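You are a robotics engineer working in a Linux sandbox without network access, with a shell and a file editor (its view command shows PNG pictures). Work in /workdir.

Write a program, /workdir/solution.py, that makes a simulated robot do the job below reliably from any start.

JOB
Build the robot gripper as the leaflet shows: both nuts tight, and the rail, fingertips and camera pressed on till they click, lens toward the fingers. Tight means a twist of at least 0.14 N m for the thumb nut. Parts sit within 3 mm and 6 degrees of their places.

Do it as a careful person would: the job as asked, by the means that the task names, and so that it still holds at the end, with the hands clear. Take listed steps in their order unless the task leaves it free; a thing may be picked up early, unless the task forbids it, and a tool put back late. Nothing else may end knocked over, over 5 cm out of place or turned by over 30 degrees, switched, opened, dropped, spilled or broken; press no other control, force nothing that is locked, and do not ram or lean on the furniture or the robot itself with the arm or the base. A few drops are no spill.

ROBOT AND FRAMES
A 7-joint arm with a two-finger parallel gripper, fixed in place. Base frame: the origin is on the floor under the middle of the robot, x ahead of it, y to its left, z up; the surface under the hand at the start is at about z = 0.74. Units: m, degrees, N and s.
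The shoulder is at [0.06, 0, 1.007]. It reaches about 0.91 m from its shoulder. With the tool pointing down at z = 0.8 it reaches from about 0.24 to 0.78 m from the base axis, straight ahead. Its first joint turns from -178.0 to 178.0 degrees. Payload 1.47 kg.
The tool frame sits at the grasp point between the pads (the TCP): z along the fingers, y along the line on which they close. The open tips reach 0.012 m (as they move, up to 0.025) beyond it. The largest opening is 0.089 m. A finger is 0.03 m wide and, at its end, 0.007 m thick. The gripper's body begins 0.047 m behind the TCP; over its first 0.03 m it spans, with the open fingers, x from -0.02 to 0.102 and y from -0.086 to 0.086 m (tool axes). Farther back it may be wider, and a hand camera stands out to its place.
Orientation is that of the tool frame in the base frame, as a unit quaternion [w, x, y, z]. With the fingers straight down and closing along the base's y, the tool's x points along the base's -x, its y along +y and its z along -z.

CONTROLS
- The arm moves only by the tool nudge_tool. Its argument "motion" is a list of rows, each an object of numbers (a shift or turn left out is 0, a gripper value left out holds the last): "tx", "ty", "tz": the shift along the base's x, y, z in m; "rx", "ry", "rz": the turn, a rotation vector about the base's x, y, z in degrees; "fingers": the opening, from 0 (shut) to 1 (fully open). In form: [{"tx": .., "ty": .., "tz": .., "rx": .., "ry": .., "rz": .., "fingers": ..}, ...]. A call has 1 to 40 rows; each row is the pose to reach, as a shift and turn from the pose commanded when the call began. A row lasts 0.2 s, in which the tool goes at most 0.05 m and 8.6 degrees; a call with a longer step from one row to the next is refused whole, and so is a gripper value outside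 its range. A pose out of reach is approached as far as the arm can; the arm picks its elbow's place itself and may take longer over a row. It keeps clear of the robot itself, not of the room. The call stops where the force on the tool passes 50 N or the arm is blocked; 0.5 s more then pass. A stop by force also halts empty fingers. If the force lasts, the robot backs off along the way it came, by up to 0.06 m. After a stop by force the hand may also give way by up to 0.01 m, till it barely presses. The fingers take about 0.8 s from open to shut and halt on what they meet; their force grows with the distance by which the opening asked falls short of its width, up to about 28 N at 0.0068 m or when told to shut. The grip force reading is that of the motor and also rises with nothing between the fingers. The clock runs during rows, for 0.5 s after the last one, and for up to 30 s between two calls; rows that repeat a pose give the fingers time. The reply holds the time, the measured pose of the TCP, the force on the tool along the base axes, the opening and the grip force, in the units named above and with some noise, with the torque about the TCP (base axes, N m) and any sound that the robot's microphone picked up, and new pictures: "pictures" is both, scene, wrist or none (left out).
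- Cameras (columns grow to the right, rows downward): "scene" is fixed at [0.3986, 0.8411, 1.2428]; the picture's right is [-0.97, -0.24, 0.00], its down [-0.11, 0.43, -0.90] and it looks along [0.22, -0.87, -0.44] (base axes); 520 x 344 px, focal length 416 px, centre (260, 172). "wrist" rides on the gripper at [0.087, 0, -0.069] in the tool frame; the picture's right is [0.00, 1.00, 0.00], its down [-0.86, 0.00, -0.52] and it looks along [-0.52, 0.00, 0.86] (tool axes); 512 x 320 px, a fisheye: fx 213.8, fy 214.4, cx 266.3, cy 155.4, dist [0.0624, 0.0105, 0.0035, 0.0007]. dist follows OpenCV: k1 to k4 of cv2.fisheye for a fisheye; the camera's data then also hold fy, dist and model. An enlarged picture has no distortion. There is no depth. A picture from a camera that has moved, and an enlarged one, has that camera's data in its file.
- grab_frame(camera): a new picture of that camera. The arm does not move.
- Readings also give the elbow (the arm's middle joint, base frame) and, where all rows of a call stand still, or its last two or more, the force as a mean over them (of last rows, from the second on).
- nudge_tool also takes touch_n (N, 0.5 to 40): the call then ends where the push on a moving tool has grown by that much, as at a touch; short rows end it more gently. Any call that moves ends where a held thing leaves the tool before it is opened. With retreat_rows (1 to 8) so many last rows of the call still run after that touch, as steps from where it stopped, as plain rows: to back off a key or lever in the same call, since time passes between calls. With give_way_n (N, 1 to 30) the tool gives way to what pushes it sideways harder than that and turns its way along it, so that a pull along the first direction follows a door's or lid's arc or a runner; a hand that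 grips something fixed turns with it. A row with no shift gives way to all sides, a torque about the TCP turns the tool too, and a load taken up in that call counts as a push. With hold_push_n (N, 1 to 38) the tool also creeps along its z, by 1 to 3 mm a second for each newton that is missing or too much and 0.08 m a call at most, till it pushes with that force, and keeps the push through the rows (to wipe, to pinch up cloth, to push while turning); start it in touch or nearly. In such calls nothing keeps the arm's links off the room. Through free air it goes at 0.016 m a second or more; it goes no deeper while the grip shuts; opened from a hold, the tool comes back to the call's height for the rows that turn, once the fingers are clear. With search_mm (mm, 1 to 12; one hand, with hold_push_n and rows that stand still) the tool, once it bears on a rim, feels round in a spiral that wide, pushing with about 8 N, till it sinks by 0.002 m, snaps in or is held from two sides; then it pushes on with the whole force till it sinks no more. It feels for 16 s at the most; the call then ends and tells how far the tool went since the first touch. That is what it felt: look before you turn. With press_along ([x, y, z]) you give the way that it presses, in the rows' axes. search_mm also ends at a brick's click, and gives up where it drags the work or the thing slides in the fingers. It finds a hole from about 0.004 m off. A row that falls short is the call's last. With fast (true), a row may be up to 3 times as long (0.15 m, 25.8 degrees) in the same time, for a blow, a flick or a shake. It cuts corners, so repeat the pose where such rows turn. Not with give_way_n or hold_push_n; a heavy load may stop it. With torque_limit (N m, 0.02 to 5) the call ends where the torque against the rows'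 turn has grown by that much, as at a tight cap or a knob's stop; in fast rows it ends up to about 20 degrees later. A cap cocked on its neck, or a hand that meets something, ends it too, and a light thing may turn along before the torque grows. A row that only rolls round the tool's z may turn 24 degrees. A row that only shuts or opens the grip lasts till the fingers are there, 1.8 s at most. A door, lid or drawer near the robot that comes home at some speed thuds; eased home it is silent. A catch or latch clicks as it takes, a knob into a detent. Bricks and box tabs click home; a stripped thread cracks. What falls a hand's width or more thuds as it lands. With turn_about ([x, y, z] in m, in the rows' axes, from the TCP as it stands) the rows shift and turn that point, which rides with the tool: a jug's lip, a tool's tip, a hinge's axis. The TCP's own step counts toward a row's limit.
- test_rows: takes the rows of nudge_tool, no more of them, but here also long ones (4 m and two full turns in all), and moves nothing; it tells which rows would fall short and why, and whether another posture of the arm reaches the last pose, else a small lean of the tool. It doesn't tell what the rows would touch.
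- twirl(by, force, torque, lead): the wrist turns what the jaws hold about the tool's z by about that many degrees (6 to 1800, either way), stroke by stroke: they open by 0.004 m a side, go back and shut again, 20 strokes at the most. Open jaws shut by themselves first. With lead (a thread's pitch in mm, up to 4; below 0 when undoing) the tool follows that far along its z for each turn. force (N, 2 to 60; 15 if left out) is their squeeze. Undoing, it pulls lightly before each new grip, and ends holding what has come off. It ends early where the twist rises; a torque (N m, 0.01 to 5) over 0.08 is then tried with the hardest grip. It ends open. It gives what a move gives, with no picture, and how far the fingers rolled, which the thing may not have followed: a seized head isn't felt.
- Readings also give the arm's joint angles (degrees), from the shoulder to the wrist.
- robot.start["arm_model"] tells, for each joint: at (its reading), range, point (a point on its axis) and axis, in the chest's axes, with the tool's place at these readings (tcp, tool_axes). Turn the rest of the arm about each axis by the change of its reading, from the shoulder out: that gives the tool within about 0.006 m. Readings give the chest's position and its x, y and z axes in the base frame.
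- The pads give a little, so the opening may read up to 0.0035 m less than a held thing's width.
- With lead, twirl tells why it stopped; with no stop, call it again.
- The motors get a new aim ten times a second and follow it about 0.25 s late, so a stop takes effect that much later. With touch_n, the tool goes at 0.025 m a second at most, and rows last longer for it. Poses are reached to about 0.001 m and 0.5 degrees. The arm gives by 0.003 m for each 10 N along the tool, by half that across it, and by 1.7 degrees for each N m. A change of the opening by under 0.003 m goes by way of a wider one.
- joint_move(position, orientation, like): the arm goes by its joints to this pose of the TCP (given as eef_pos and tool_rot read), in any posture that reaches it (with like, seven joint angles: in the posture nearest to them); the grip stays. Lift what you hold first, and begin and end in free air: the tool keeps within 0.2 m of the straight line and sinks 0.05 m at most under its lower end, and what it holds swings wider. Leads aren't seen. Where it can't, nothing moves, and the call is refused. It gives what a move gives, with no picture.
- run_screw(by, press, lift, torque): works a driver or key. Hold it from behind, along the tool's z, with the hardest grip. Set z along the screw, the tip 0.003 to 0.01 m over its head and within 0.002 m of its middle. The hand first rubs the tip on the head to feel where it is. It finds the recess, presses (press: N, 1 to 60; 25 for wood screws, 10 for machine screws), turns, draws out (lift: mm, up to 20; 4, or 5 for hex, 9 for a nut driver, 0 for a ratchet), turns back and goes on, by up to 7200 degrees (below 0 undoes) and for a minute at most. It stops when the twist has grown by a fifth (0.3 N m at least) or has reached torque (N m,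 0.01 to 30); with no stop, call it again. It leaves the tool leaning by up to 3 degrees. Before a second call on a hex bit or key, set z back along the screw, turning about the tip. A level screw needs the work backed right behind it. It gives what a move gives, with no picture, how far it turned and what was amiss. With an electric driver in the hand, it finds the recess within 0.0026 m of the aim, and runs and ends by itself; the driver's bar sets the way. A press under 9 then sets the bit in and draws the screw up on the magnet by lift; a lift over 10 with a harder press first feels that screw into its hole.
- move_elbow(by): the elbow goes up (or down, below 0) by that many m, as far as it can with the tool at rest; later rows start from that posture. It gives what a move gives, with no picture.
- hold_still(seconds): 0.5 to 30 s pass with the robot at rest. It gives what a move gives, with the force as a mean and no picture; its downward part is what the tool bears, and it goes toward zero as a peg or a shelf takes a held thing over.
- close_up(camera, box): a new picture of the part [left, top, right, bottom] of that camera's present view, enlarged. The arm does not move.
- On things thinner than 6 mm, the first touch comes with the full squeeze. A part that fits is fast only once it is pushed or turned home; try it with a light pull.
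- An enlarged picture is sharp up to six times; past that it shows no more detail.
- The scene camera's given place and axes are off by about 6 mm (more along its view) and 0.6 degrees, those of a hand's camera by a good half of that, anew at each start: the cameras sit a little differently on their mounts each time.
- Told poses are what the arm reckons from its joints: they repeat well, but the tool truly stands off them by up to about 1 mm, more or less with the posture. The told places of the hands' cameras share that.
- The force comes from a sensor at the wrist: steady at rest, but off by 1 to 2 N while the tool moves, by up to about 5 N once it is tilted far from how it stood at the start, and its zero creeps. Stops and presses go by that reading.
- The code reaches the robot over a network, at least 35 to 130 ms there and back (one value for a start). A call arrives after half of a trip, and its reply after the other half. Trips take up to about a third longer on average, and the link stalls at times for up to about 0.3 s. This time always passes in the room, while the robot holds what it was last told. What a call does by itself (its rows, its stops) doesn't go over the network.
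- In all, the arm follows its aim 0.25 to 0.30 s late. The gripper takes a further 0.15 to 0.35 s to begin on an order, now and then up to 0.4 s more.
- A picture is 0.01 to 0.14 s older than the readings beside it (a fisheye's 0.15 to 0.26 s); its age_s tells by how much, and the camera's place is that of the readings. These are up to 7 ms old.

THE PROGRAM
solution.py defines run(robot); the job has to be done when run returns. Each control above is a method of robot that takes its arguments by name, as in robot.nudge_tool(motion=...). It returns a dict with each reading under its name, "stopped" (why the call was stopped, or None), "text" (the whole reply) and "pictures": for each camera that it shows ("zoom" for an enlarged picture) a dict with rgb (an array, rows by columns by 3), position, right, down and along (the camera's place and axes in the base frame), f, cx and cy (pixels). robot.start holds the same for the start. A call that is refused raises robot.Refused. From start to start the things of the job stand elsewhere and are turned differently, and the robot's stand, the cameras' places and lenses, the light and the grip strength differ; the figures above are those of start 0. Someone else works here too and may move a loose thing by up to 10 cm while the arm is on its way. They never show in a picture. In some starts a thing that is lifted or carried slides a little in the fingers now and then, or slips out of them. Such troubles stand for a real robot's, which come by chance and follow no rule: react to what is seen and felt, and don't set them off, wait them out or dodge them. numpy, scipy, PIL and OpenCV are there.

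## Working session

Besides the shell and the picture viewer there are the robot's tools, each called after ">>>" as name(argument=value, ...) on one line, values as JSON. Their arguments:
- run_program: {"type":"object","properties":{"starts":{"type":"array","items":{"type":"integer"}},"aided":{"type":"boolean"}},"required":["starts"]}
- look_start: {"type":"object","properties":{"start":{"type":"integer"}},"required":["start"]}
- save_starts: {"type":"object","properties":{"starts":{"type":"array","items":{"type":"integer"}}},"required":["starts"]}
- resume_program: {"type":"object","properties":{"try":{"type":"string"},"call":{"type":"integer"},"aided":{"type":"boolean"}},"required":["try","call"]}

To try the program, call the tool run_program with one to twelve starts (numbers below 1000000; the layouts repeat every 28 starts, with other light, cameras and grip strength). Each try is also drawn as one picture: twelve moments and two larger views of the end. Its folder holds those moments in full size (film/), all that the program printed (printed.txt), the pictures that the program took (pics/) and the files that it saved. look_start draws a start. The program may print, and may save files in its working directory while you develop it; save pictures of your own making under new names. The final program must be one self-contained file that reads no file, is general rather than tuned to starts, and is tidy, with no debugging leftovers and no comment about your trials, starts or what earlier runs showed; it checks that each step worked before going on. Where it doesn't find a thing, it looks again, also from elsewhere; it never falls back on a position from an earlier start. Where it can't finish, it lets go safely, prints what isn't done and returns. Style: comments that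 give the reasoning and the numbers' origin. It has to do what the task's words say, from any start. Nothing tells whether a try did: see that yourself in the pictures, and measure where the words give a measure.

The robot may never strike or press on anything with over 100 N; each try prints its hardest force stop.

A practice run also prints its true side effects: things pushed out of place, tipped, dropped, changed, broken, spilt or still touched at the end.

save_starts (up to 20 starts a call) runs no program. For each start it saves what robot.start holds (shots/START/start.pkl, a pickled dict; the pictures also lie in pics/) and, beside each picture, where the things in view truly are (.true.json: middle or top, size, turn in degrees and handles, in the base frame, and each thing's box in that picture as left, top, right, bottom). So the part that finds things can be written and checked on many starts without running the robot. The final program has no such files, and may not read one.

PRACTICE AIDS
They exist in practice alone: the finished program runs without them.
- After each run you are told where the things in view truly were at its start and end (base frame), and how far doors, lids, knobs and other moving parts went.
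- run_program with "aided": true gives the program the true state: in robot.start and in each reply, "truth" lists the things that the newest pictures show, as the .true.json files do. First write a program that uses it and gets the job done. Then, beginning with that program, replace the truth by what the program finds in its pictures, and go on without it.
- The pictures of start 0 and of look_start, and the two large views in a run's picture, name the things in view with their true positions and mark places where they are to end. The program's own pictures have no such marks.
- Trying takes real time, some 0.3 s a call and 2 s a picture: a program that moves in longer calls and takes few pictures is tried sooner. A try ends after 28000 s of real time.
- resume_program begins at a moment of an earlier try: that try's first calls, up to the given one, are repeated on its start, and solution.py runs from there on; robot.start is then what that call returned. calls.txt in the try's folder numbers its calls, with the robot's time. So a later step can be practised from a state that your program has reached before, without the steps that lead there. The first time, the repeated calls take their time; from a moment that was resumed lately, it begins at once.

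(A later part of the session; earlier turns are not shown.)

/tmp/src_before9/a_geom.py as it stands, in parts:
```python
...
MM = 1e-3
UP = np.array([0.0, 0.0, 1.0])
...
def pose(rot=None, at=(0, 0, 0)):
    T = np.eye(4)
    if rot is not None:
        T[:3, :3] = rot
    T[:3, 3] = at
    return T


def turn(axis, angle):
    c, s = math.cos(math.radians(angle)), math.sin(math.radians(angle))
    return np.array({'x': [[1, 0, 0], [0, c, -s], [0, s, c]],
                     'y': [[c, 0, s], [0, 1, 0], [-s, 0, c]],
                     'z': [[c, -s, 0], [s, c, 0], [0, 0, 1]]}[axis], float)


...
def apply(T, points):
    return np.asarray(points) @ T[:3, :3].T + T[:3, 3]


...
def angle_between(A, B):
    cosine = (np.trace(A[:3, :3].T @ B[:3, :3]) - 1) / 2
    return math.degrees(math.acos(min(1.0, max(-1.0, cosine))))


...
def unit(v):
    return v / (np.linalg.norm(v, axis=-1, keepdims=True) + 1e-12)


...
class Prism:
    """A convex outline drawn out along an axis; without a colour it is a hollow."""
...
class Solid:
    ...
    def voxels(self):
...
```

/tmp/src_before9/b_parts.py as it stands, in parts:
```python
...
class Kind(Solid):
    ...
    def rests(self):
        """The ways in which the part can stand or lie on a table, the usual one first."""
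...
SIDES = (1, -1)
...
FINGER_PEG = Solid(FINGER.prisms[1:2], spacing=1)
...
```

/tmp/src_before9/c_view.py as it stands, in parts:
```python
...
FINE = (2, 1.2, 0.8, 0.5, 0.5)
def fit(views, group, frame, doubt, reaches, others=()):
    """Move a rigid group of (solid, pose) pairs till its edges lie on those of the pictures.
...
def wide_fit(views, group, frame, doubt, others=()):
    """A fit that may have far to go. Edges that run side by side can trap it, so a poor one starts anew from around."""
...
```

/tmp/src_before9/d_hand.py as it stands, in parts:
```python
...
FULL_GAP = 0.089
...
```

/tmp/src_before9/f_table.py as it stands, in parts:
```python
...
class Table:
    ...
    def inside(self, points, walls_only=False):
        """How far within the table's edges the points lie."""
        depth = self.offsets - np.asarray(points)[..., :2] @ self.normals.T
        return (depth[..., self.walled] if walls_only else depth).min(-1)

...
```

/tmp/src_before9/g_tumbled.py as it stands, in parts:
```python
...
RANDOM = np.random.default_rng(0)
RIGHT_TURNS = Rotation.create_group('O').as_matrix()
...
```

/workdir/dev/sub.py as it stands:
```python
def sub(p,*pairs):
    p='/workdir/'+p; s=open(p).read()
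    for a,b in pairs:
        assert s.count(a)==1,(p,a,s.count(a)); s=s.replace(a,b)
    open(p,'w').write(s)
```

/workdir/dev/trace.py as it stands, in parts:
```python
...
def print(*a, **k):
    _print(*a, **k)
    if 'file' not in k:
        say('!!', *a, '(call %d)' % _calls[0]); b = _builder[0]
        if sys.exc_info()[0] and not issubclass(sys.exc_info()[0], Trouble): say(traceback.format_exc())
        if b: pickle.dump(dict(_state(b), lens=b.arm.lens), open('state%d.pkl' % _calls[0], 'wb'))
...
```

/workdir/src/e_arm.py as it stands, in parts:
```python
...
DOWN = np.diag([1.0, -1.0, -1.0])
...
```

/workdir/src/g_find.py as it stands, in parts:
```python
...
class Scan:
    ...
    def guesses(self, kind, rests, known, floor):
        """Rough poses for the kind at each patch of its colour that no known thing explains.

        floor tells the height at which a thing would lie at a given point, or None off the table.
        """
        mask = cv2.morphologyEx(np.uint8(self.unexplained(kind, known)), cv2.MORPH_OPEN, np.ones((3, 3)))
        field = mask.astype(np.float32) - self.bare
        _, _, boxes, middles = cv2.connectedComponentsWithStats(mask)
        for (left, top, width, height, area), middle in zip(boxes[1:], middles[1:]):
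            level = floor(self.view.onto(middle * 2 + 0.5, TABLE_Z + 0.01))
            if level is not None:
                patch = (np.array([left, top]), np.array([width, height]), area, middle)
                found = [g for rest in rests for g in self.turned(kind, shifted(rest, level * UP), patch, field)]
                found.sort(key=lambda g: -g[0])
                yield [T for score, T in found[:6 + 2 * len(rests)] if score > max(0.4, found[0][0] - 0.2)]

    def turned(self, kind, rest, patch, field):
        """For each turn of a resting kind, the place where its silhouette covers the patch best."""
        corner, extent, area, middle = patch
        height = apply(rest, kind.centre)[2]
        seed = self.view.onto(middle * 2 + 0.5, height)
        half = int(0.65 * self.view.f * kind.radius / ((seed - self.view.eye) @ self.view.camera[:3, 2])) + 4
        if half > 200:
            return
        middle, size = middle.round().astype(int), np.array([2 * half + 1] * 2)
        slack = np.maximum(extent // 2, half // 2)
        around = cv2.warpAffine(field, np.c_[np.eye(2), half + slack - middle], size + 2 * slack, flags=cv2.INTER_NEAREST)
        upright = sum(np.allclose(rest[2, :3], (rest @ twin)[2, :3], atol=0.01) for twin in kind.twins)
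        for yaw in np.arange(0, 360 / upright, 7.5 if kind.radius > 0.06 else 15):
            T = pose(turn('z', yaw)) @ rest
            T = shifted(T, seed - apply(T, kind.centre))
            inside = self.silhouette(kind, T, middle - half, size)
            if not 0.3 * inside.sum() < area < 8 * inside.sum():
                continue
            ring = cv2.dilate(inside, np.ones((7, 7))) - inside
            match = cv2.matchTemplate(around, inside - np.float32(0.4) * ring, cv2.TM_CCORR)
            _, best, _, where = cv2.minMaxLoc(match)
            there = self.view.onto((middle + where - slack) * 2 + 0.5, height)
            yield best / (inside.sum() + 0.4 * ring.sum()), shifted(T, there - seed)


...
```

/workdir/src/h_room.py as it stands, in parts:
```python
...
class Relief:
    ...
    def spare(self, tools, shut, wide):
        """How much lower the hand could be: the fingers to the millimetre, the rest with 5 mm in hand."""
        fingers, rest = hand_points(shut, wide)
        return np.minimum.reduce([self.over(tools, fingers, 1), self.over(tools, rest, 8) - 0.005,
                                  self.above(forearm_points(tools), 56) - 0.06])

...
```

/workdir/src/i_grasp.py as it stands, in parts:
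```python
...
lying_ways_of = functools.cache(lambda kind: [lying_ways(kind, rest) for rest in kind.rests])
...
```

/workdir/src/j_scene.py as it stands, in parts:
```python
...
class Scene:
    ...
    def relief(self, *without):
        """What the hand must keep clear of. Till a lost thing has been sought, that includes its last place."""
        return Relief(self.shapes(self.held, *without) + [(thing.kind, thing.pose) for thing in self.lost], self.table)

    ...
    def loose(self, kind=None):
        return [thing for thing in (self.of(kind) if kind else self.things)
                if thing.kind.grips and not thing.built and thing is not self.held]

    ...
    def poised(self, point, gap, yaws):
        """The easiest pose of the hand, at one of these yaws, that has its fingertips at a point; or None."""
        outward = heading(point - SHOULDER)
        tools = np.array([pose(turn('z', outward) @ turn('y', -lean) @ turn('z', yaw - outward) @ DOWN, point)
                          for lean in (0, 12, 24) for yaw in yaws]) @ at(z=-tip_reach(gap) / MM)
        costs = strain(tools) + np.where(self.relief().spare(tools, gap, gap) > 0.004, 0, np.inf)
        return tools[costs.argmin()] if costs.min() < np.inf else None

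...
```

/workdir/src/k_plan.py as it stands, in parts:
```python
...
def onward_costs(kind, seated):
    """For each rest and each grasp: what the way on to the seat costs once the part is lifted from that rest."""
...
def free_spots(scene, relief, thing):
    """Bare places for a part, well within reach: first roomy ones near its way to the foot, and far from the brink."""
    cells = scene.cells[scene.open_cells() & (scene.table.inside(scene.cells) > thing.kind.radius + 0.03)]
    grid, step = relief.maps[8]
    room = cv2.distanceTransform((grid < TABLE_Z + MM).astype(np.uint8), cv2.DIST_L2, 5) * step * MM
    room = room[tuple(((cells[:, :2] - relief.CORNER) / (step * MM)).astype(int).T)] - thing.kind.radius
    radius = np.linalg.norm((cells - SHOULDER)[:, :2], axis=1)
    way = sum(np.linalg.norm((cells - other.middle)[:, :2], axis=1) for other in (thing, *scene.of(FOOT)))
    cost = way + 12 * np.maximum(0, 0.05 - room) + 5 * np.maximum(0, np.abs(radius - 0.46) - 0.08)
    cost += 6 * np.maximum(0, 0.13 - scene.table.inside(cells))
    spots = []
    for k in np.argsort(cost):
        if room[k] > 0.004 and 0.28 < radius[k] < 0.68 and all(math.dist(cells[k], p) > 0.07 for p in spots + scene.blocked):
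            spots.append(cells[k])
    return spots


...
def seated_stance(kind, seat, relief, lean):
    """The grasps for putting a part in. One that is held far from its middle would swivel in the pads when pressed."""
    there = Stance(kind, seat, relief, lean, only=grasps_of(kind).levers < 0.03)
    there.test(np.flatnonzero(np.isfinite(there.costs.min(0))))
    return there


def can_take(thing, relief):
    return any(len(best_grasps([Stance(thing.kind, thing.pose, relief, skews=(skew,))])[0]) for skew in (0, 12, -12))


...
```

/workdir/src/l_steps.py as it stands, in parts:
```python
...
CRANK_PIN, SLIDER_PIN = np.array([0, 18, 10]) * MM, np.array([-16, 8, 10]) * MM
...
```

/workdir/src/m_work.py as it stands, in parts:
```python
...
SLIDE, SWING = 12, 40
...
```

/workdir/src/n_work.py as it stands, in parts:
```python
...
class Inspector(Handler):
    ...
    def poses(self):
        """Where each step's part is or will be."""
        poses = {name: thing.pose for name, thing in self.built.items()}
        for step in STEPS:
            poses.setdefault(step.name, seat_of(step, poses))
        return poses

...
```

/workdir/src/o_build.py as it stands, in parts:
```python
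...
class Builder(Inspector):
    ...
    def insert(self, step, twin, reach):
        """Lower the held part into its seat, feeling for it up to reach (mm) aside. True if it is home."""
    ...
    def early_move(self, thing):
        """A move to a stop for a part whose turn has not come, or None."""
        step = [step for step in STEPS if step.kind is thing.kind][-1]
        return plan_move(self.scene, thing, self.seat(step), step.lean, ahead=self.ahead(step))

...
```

```bash
cd /workdir && awk 'length>120{print FILENAME":"FNR": "$0}' src/*.py; cat mk.sh; cat src/*.py > /tmp/all.py; python - <<'EOF'
import ast,collections,re
src=open('/tmp/all.py').read(); t=ast.parse(src)
names=collections.Counter(re.findall(r'[A-Za-z_]\w*',re.sub(r'#.*','',src)))
for n in ast.walk(t):
    if isinstance(n,(ast.FunctionDef,ast.ClassDef)) and names[n.name]<2: print('unused def',n.name)
    if isinstance(n,ast.Name) and isinstance(n.ctx,ast.Store) and names[n.id]<2: print('unused',n.id)
    if isinstance(n,ast.Attribute) and isinstance(n.ctx,ast.Store) and names[n.attr]<2: print('unused attr',n.attr)
    if isinstance(n,ast.FunctionDef):
        loads={x.id for x in ast.walk(n) if isinstance(x,ast.Name) and isinstance(x.ctx,ast.Load)}
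        for x in ast.walk(n):
            if isinstance(x,ast.Name) and isinstance(x.ctx,ast.Store) and x.id not in loads and x.id!='_': print('unused local',n.name,x.id)
        for a in n.args.args:
            if a.arg not in loads and a.arg!='self': print('unused arg',n.name,a.arg)
EOF
```

```text
src/b_parts.py:49:         return self.low + (np.random.default_rng(0).choice(np.argwhere(self.voxels()), 24) - 0.5) * self.voxel - self.centre
src/b_parts.py:60:         return (ups @ np.array([(rest @ twin)[2, :3] for rest in self.rests for twin in self.twins]).T).argmax(-1) // len(self.twins)
src/b_parts.py:83:         prisms.append(Prism([(side, high - chamfer), (side, high), (side - s * chamfer, high)][::s], -25, 25, axis=axis))
src/b_parts.py:135:     Prism([(-10.7, 18), (10.6, 18), (10.9, 38.6), (-4.4, 65.1), (-21.7, 65.1), (-21.45, 56.9)], -9.9, 9.9, 'orange', 'y'),
src/d_hand.py:23:     body = [((-25, 25), (-52, 52), (-80, -47)), ((-38, 38), (-52, 52), (-150, -80)), ((-59, -35), (-25, 25), (-127, -76)),
src/e_arm.py:175:         """Go by the joints to a pose high over the table, with wrist and elbow as usual: the first that isn't refused."""
src/g_find.py:107:         around = cv2.warpAffine(field, np.c_[np.eye(2), half + slack - middle], size + 2 * slack, flags=cv2.INTER_NEAREST)
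src/g_tumbled.py:15:     """A kind as it looks from all round: the directions, and for each 32 edge points, their tangents and their worth."""
src/g_tumbled.py:36:         edges = cv2.Canny(*(np.int16(slope * way[slant]) for way in (-np.sin(angles), np.cos(angles))), 80, 160, L2gradient=True)
src/g_tumbled.py:47:             fresh = (edges > 0) & near[slant] & (cv2.dilate(explained, np.ones((7, 7))) == 0) & np.kron(clear, np.ones((2, 2), bool))
src/g_tumbled.py:95:             new_rots = new_rots @ np.where(RANDOM.random((count, 1, 1)) < 0.25, RANDOM.choice(RIGHT_TURNS, count), np.eye(3))
src/h_room.py:118:             steps = [np.linalg.norm(B[:3, 3] - A[:3, 3]) + 0.002 * angle_between(A, B) for A, B in zip(tools, tools[1:])]
src/i_grasp.py:87:     return np.where((reach > 0.006) & (tucked > 0.13) & (radius > 0.2) & (np.abs(roll) < 168 - 0.5 * lean), cost, np.inf)
src/i_grasp.py:91:     """For each place of a part and each grasp, whether the hand leans no further, and sideways by 37 degrees at most."""
src/j_scene.py:123:                 tool = self.poised(middle + turn('z', yaw) @ (aside, 0, height) * MM, FULL_GAP, yaw + np.array([-20, 0, 20]))
src/j_scene.py:277:         up = max(((rest @ twin)[2, :3] for rest in kind.rests for twin in kind.twins), key=lambda v: v @ thing.pose[2, :3])
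src/k_plan.py:59:         if room[k] > 0.004 and 0.28 < radius[k] < 0.68 and all(math.dist(cells[k], p) > 0.07 for p in spots + scene.blocked):
src/k_plan.py:104:     """What these poses of the tool, in a part's frame, cost more for being within 18 degrees and 8 mm of failed ones."""
src/k_plan.py:152:     """Directions of a part that may be upward as it is let go, the rest that it then rolls into, and the margin (degrees)."""
src/k_plan.py:170:     worth = (grasps.costs + lying_ways_of(kind) + onward_costs(kind, seated_stance(kind, seat, relief, lean).costs.min(0))).min(1)
src/k_plan.py:174:     slants = [turn('y', -lean) @ turn('z', spin) @ DOWN for lean in (0, 20, 30, 40, 48, 55) for spin in range(0, 360, 45)]
src/k_plan.py:184:             options += [(cost[k], grasp, rots[k]) for k in np.flatnonzero((worth[rests[near]] < present) & (margins[near] > 9))]
src/k_plan.py:186:         for (cost, grasp, rot), (count, spot) in itertools.product(sorted(options, key=lambda o: o[0])[:30], enumerate(spots)):
src/k_plan.py:201:     """The directions in which a part could slide, each with the shifts that it can have before it runs into something."""
src/k_plan.py:226:     fixed = np.vstack([apply(other.pose, other.kind.points[::3]) for other in scene.things if other not in scene.loose()])
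src/k_plan.py:232:         badness += np.maximum(0, 0.06 - fixed.query(places[:, :2])[0]) + np.maximum(0, 0.08 - scene.table.inside(places))
src/k_plan.py:264:     """The shut hand's pose, drawn back against the way till it is clear of the part; None unless it meets it in 15 mm."""
src/k_plan.py:273:     """A push with the shut fingers, behind a part, in its hole or on it, that brings it nearer or into the open; or None."""
src/l_steps.py:9: # A link joins one of the crank's pins to a slider's; with the slider at x = 61 mm they are 46 mm apart, as its holes are.
src/l_steps.py:43:     return min(apply(poses['crank'], [CRANK_PIN * (1, s, 1) for s in SIDES]), key=lambda p: math.dist(p, slider)), slider
src/n_work.py:8: STACKS = [[f'{which} {name}' for name in ('fingertip', 'finger', 'slider')] for which in ('first', 'second')] + [['camera']]
src/n_work.py:72:         result = wide_fit([view], before, frame, (doubt, doubt, 0.5, 0.01, 0.01, 0.35 * doubt), self.scene.around(*built))
src/o_build.py:63:             held = fit([view], [(FINGER_PEG, held)], held, (1.5, 1.5, 1.5, 0.01, 0.01, 0.01), FINE, others).motion @ held
src/o_build.py:184:             yield from (self.early_move(other) for other in near if barred and can_take(thing, scene.relief(thing, other)))
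#!/bin/bash
# mk.sh [RESUME state path] [UNTIL] [extra dev file]: traced dev build.   ./mk.sh final : the plain program
cd /workdir
if [ "$1" = final ]; then cat src/*.py > solution.py
else (cat src/*.py; echo "RESUME='${1:+/workdir/$1}'; UNTIL=${2:-99}"; [ -n "$3" ] && cat dev/$3; cat dev/trace.py) > solution.py; fi
python -m py_compile solution.py && rm -rf __pycache__
unused arg facing eye
unused arg hides eye
unused local turned corner
```

```bash
cd /workdir && cp -r src /tmp/src_before_tidy && python - <<'EOF'
import sys; sys.path.insert(0,'dev')
from sub import sub
sub('src/b_parts.py',
("""        return self.low + (np.random.default_rng(0).choice(np.argwhere(self.voxels()), 24) - 0.5) * self.voxel - self.centre
""","""        cells = np.random.default_rng(0).choice(np.argwhere(self.voxels()), 24)
        return self.low + (cells - 0.5) * self.voxel - self.centre
"""),
("""        return (ups @ np.array([(rest @ twin)[2, :3] for rest in self.rests for twin in self.twins]).T).argmax(-1) // len(self.twins)
""","""        return (ups @ self.rest_ups.T).argmax(-1) // len(self.twins)

    @functools.cached_property
    def rest_ups(self):
        \"\"\"The directions of the part that are upward in its rests, for each of its twins.\"\"\"
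        return np.array([(rest @ twin)[2, :3] for rest in self.rests for twin in self.twins])
"""),
("""        prisms.append(Prism([(side, high - chamfer), (side, high), (side - s * chamfer, high)][::s], -25, 25, axis=axis))
""","""        corner = [(side, high - chamfer), (side, high), (side - s * chamfer, high)]
        prisms.append(Prism(corner[::s], -25, 25, axis=axis))
"""),
("""(-21.7, 65.1), (-21.45, 56.9)], -9.9, 9.9, 'orange', 'y'),
""","""(-21.7, 65.1), (-21.45, 56.9)],
          -9.9, 9.9, 'orange', 'y'),
"""))
sub('src/d_hand.py',
("""    body = [((-25, 25), (-52, 52), (-80, -47)), ((-38, 38), (-52, 52), (-150, -80)), ((-59, -35), (-25, 25), (-127, -76)),
            ((69, 108), (-15, 15), (-99, -57)), ((35, 75), (-6, 6), (-125, -85)), ((-46, 46), (-62, 62), (-215, -150))]
    return fingers, linkage + body
""","""    body = [((-25, 25), (-52, 52), (-80, -47)), ((-38, 38), (-52, 52), (-150, -80)),
            ((-59, -35), (-25, 25), (-127, -76)), ((-46, 46), (-62, 62), (-215, -150))]
    camera = [((69, 108), (-15, 15), (-99, -57)), ((35, 75), (-6, 6), (-125, -85))]
    return fingers, linkage + body + camera
"""))
sub('src/e_arm.py',
('''"""Go by the joints to a pose high over the table, with wrist and elbow as usual: the first that isn't refused."""''',
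 '''"""Go by the joints, in the usual posture, to a pose high over the table: the first that isn't refused."""'''))
sub('src/g_find.py',
("""        around = cv2.warpAffine(field, np.c_[np.eye(2), half + slack - middle], size + 2 * slack, flags=cv2.INTER_NEAREST)
""","""        cut = np.c_[np.eye(2), half + slack - middle]
        around = cv2.warpAffine(field, cut, size + 2 * slack, flags=cv2.INTER_NEAREST)
"""),
("        corner, extent, area, middle = patch\n","        extent, area, middle = patch\n"),
("for (left, top, width, height, area), middle in zip(boxes[1:], middles[1:]):","for (_, _, width, height, area), middle in zip(boxes[1:], middles[1:]):"),
("patch = (np.array([left, top]), np.array([width, height]), area, middle)","patch = (np.array([width, height]), area, middle)"))
sub('src/g_tumbled.py',
('''"""A kind as it looks from all round: the directions, and for each 32 edge points, their tangents and their worth."""''',
 '''"""A kind as it looks from all round: the directions, and for each 32 edge points, their tangents and worth."""'''),
("""        edges = cv2.Canny(*(np.int16(slope * way[slant]) for way in (-np.sin(angles), np.cos(angles))), 80, 160, L2gradient=True)
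""","""        gradient = [np.int16(slope * way[slant]) for way in (-np.sin(angles), np.cos(angles))]
        edges = cv2.Canny(*gradient, 80, 160, L2gradient=True)
"""),
("""            fresh = (edges > 0) & near[slant] & (cv2.dilate(explained, np.ones((7, 7))) == 0) & np.kron(clear, np.ones((2, 2), bool))
""","""            fresh = (edges > 0) & near[slant] & (cv2.dilate(explained, np.ones((7, 7))) == 0)
            fresh &= np.kron(clear, np.ones((2, 2), bool))
"""),
("""            new_rots = new_rots @ np.where(RANDOM.random((count, 1, 1)) < 0.25, RANDOM.choice(RIGHT_TURNS, count), np.eye(3))
""","""            leaps = RANDOM.random((count, 1, 1)) < 0.25
            new_rots = new_rots @ np.where(leaps, RANDOM.choice(RIGHT_TURNS, count), np.eye(3))
"""))
sub('src/h_room.py',
("""            steps = [np.linalg.norm(B[:3, 3] - A[:3, 3]) + 0.002 * angle_between(A, B) for A, B in zip(tools, tools[1:])]
""","""            steps = [math.dist(A[:3, 3], B[:3, 3]) + 0.002 * angle_between(A, B) for A, B in zip(tools, tools[1:])]
"""))
sub('src/i_grasp.py',
("""    return np.where((reach > 0.006) & (tucked > 0.13) & (radius > 0.2) & (np.abs(roll) < 168 - 0.5 * lean), cost, np.inf)
""","""    possible = (reach > 0.006) & (tucked > 0.13) & (radius > 0.2) & (np.abs(roll) < 168 - 0.5 * lean)
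    return np.where(possible, cost, np.inf)
"""),
('''"""For each place of a part and each grasp, whether the hand leans no further, and sideways by 37 degrees at most."""''',
 '''"""For each place of a part and each grasp: whether the hand leans no further, nor sideways by 37 degrees."""'''))
sub('src/j_scene.py',
("""                tool = self.poised(middle + turn('z', yaw) @ (aside, 0, height) * MM, FULL_GAP, yaw + np.array([-20, 0, 20]))
""","""                point = middle + turn('z', yaw) @ (aside, 0, height) * MM
                tool = self.poised(point, FULL_GAP, yaw + np.array([-20, 0, 20]))
"""),
("""        up = max(((rest @ twin)[2, :3] for rest in kind.rests for twin in kind.twins), key=lambda v: v @ thing.pose[2, :3])
""","""        up = kind.rest_ups[(kind.rest_ups @ thing.pose[2, :3]).argmax()]
"""))
sub('src/k_plan.py',
("""    for k in np.argsort(cost):
        if room[k] > 0.004 and 0.28 < radius[k] < 0.68 and all(math.dist(cells[k], p) > 0.07 for p in spots + scene.blocked):
            spots.append(cells[k])
""","""    for k in np.argsort(cost):
        if room[k] > 0.004 and 0.28 < radius[k] < 0.68:
            if all(math.dist(cells[k], spot) > 0.07 for spot in spots + scene.blocked):
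                spots.append(cells[k])
"""),
('''"""What these poses of the tool, in a part's frame, cost more for being within 18 degrees and 8 mm of failed ones."""''',
 '''"""What tool poses, in a part's frame, cost more for being within 18 degrees and 8 mm of ones that failed."""'''),
('''"""Directions of a part that may be upward as it is let go, the rest that it then rolls into, and the margin (degrees)."""''',
 '''"""A part's directions that may be upward as it is let go, the rest that it rolls into, and the margin in degrees."""'''),
("""    worth = (grasps.costs + lying_ways_of(kind) + onward_costs(kind, seated_stance(kind, seat, relief, lean).costs.min(0))).min(1)
""","""    seated = seated_stance(kind, seat, relief, lean).costs.min(0)
    worth = (grasps.costs + lying_ways_of(kind) + onward_costs(kind, seated)).min(1)
"""),
("""    slants = [turn('y', -lean) @ turn('z', spin) @ DOWN for lean in (0, 20, 30, 40, 48, 55) for spin in range(0, 360, 45)]
""","""    slants = [turn('y', -slant) @ turn('z', spin) @ DOWN
              for slant, spin in itertools.product((0, 20, 30, 40, 48, 55), range(0, 360, 45))]
"""),
("""            options += [(cost[k], grasp, rots[k]) for k in np.flatnonzero((worth[rests[near]] < present) & (margins[near] > 9))]
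""","""            better = (worth[rests[near]] < present) & (margins[near] > 9)
            options += [(cost[k], grasp, rots[k]) for k in np.flatnonzero(better)]
        options.sort(key=lambda option: option[0])
"""),
("itertools.product(sorted(options, key=lambda o: o[0])[:30], enumerate(spots))","itertools.product(options[:30], enumerate(spots))"),
('''"""The directions in which a part could slide, each with the shifts that it can have before it runs into something."""''',
 '''"""For each direction in which a part could slide, the shifts that it can have before it runs into something."""'''),
("""    fixed = np.vstack([apply(other.pose, other.kind.points[::3]) for other in scene.things if other not in scene.loose()])
""","""    fixed = [other for other in scene.things if other not in scene.loose()]
    fixed = np.vstack([apply(other.pose, other.kind.points[::3]) for other in fixed])
"""),
("""        badness += np.maximum(0, 0.06 - fixed.query(places[:, :2])[0]) + np.maximum(0, 0.08 - scene.table.inside(places))
""","""        badness += np.maximum(0, 0.06 - fixed.query(places[:, :2])[0])
        badness += np.maximum(0, 0.08 - scene.table.inside(places))
"""),
('''"""The shut hand's pose, drawn back against the way till it is clear of the part; None unless it meets it in 15 mm."""''',
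 '''"""The shut hand's pose, drawn back till it is clear of the part; None unless it meets it within 15 mm."""'''),
('''"""A push with the shut fingers, behind a part, in its hole or on it, that brings it nearer or into the open; or None."""''',
 '''"""A push with the shut fingers that brings a part nearer or into the open; or None."""'''))
sub('src/l_steps.py',
("# A link joins one of the crank's pins to a slider's; with the slider at x = 61 mm they are 46 mm apart, as its holes are.",
 "# A link joins one of the crank's pins to a slider's. With the slider at x = 61 mm they are 46 mm apart, like its holes."),
("""    return min(apply(poses['crank'], [CRANK_PIN * (1, s, 1) for s in SIDES]), key=lambda p: math.dist(p, slider)), slider
""","""    crank = apply(poses['crank'], [CRANK_PIN * (1, s, 1) for s in SIDES])
    return min(crank, key=lambda pin: math.dist(pin, slider)), slider
"""))
sub('src/n_work.py',
("""STACKS = [[f'{which} {name}' for name in ('fingertip', 'finger', 'slider')] for which in ('first', 'second')] + [['camera']]
""","""STACKS = [['first fingertip', 'first finger', 'first slider'], ['second fingertip', 'second finger', 'second slider'],
          ['camera']]
"""),
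("""        result = wide_fit([view], before, frame, (doubt, doubt, 0.5, 0.01, 0.01, 0.35 * doubt), self.scene.around(*built))
""","""        doubts = (doubt, doubt, 0.5, 0.01, 0.01, 0.35 * doubt)
        result = wide_fit([view], before, frame, doubts, self.scene.around(*built))
"""))
sub('src/o_build.py',
("""            held = fit([view], [(FINGER_PEG, held)], held, (1.5, 1.5, 1.5, 0.01, 0.01, 0.01), FINE, others).motion @ held
""","""            result = fit([view], [(FINGER_PEG, held)], held, (1.5, 1.5, 1.5, 0.01, 0.01, 0.01), FINE, others)
            held = result.motion @ held
"""),
("""            yield from (self.early_move(other) for other in near if barred and can_take(thing, scene.relief(thing, other)))
""","""            if barred:
                yield from (self.early_move(other) for other in near if can_take(thing, scene.relief(thing, other)))
"""))
EOF
awk 'length>120{print FILENAME":"FNR": "$0}' src/*.py; grep -n 'rest\[' src/d_hand.py; sed -n 28,50p src/m_work.py >/dev/null; sed -n '/def measure_hold/,/def let_go/p' src/m_work.py
```

```text
src/k_plan.py:153:     """A part's directions that may be upward as it is let go, the rest that it rolls into, and the margin in degrees."""
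45:                  for box in fingers + rest[:2]] + [rest[4]])
    def measure_hold(self, view):
        """See how the part sits in the fingers.

        One picture tells its distance only to 1 or 2 mm, so its depth in the fingers is left as the arm found it,
        unless the edges show a slide. An upright hand takes a part truly to 0.5 mm, so there only a slide counts
        that shows across the line of sight.
        """
        arm, thing = self.arm, self.scene.held
        others = self.scene.around(thing)
        frame, group = arm.tool @ at(z=tip_reach(arm.gap) / MM - 8), [(thing.kind, thing.pose)]
        firm = fit([view], group, frame, (1, 0.2, 0.1, 0.2, 0.6, 0.3), (3, *FINE), others)
        slid = None
        for drop in (np.eye(4), pose(at=-SLIDE * MM * unit(UP - frame[2, 1] * frame[:3, 1]))):
            if slid is None or slid.share < 0.8:
                result = wide_fit([view], [(thing.kind, drop @ thing.pose)], frame, (3, 0.2, 3, 0.4, 6, 0.6), others)
                if slid is None or result.share > slid.share + 0.15:
                    slid = result._replace(motion=result.motion @ drop)
        differ = np.linalg.norm(apply(firm.motion, thing.corners) - apply(slid.motion, thing.corners), axis=1).mean()
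        margin = -0.01 if differ > 1.8 * MM and slid.borne > 45 else 0.1
        across = np.cross(apply(slid.motion, thing.corners) - thing.corners, unit(thing.corners - view.eye))
        shown = lean_of(arm.tool) > 15 or np.linalg.norm(across, axis=1).mean() > MM
        result = slid if shown and slid.share > firm.share + margin else firm
        if max(firm.share, slid.share) < SEEN:
            raise Trouble(f'the {thing.kind.name} does not sit in the fingers as it should')
        thing.hold = inverse(arm.tool) @ result.motion @ thing.pose

    def let_go(self):
```

```bash
cd /workdir && python - <<'EOF'
import sys; sys.path.insert(0,'dev')
from sub import sub
sub('src/m_work.py',("""        slid = None
        for drop in (np.eye(4), pose(at=-SLIDE * MM * unit(UP - frame[2, 1] * frame[:3, 1]))):
            if slid is None or slid.share < 0.8:
                result = wide_fit([view], [(thing.kind, drop @ thing.pose)], frame, (3, 0.2, 3, 0.4, 6, 0.6), others)
                if slid is None or result.share > slid.share + 0.15:
                    slid = result._replace(motion=result.motion @ drop)
""","""        loose = (3, 0.2, 3, 0.4, 6, 0.6)
        slid = wide_fit([view], group, frame, loose, others)
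        if slid.share < 0.8:
            # A long slide is beyond that fit's reach. It goes down along the pads.
            drop = pose(at=-SLIDE * MM * unit(UP - frame[2, 1] * frame[:3, 1]))
            low = wide_fit([view], [(thing.kind, drop @ thing.pose)], frame, loose, others)
            if low.share > slid.share + 0.15:
                slid = low._replace(motion=low.motion @ drop)
"""))
sub('src/k_plan.py',('''"""A part's directions that may be upward as it is let go, the rest that it rolls into, and the margin in degrees."""''',
'''"""A part's directions that may be upward as it is let go, the rest that it rolls into, and the angle to spare."""'''))
EOF
cat dev/t_plan.py; cd dev; (timeout 500 python t_plan.py 0 1 2 4 5 6 17 > /tmp/p1.txt 2>&1 & timeout 500 python t_plan.py 7 8 11 12 13 3 9 > /tmp/p2.txt 2>&1; wait); cut -c1-260 /tmp/p1.txt /tmp/p2.txt
```

```text
from t_bad import *
def scene2(s):
    sc,real=scene_of(s)
    if real:
        L,V=views_of(s); g=green_of(V); scans=[Scan(v,g,FULL_GAP) for v in V]
        sc.things=[Thing(LEAFLET,T) for T in leaflet_places(scans)]; sc.detect(scans,False)
    return sc
def show(T):
    n=polar(T); return 'r%.2f L%2.0f roll%4.0f'%(n[1],lean_of(T),n[5])
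class Dry(Builder):
    def __init__(self,sc): self.scene=sc; self.built={}; self.out=[]; sc.search=lambda:None
    def take(self,m):
        self.m=m
        if verbose: print('  ',m.thing.kind.name,'cost %.1f'%m.cost,'w%.0f'%(m.width*1e3),'pick',show(m.tool),'tcp',inverse(m.hold)[:3,3]*1e3,'stop %s %s'%(show(m.stop@inverse(m.hold)),m.stop[2,:3]) if m.stop is not None else '')
    def set_down(self,p,brace=None,look=True):
        m=self.m; m.thing.pose=p; m.thing.staged=True; self.out.append(m.thing.kind.name+('S' if m.opening>m.width+PLAY+1e-4 else '')+('|' if brace is not None else '^' if p[2,2]>.99 and m.thing.kind in(FINGER,POST) else '>'))
    def screw(self,st): pass
    def let_go(self): pass
    def inspect(self,*a,**k): pass
    def put_in(self,st,twin):
        t=self.m.thing; t.pose=self.seat(st); L=lean_of(t.pose@twin@inverse(self.m.hold))
        self.out.append('%s%s'%(st.kind.name[0].upper(),'%.0f'%L if L>6 else ''))
    def push(self,d):
        d.thing.pose=shifted(d.thing.pose,d.way-.005*unit(d.way)); self.out.append('PUSH-%s(%.0f veer%.0f %s)'%(d.thing.kind.name,np.linalg.norm(d.way)*1e3,(heading(d.way)-heading(d.thing.middle-SHOULDER))%360-180,show(d.tool)))
verbose=os.environ.get('V')
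if __name__=='__main__':
  for s in map(int,sys.argv[1:]):
    sc=scene2(s); t0=time.time(); b=Dry(sc); b.find_missing(None)
    for st in STEPS:
        if not [t for t in sc.loose() if t.kind is st.kind]:
            th=Thing(st.kind,b.seat(st)); sc.things.append(th); th.built=True; b.built[st.name]=th; continue
        for tries in range(8):
            try: b.advance(st,tries)
            except Trouble as e: b.out.append('!!'+str(e)); break
            if st.name in b.built: break
        if st.name not in b.built: b.out.append('FAIL'); break
    print(s,'%.0fs'%(time.time()-t0),' '.join(b.out),flush=True)
0 26s H N N S R crankS> C S S L L F50 F45 F F10 P C
1 23s H N nut> N S rail> R C S S L L F50 finger> F50 F fingertip> F P C
2 21s H N N S rail> R C S S L L10 finger| F finger| F F F P C
4 24s H N nut> N servo> S R C S S L L finger| F finger> F50 F F post| P C
5 21s H N N S R C S S L L F45 finger> finger| F F F P C
6 24s H N nut> N servo> S PUSH-rail(99 veer-17 r0.82 L30 roll  -0) R C S S10 L L F35 finger> F50 F F post| P C
17 18s H N N S rail> R C S S L L finger| F finger> F50 F P C
7 29s H N N S R C S S10 L link> L finger| F F50 F F P C
8 22s H N N S rail> R C S S L L finger| F finger> F50 F F P C
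11 26s H N nut> N S R C S S L post> link> L F45 finger> F50 F F post| P C
12 20s H N N S R10 C S S L L finger> F35 finger> F50 F F P10 C
13 20s H N N S R C S S L L10 finger| F finger> F50 F fingertip> F P C
3 21s H N N S R C S S L L finger> F35 finger> F50 F F P C
9 20s H nut> N nut> N S R C S S L L F45 finger> F50 F F P10 C
```

```bash
cd /workdir && ./mk.sh
```

```text
(no output)
```

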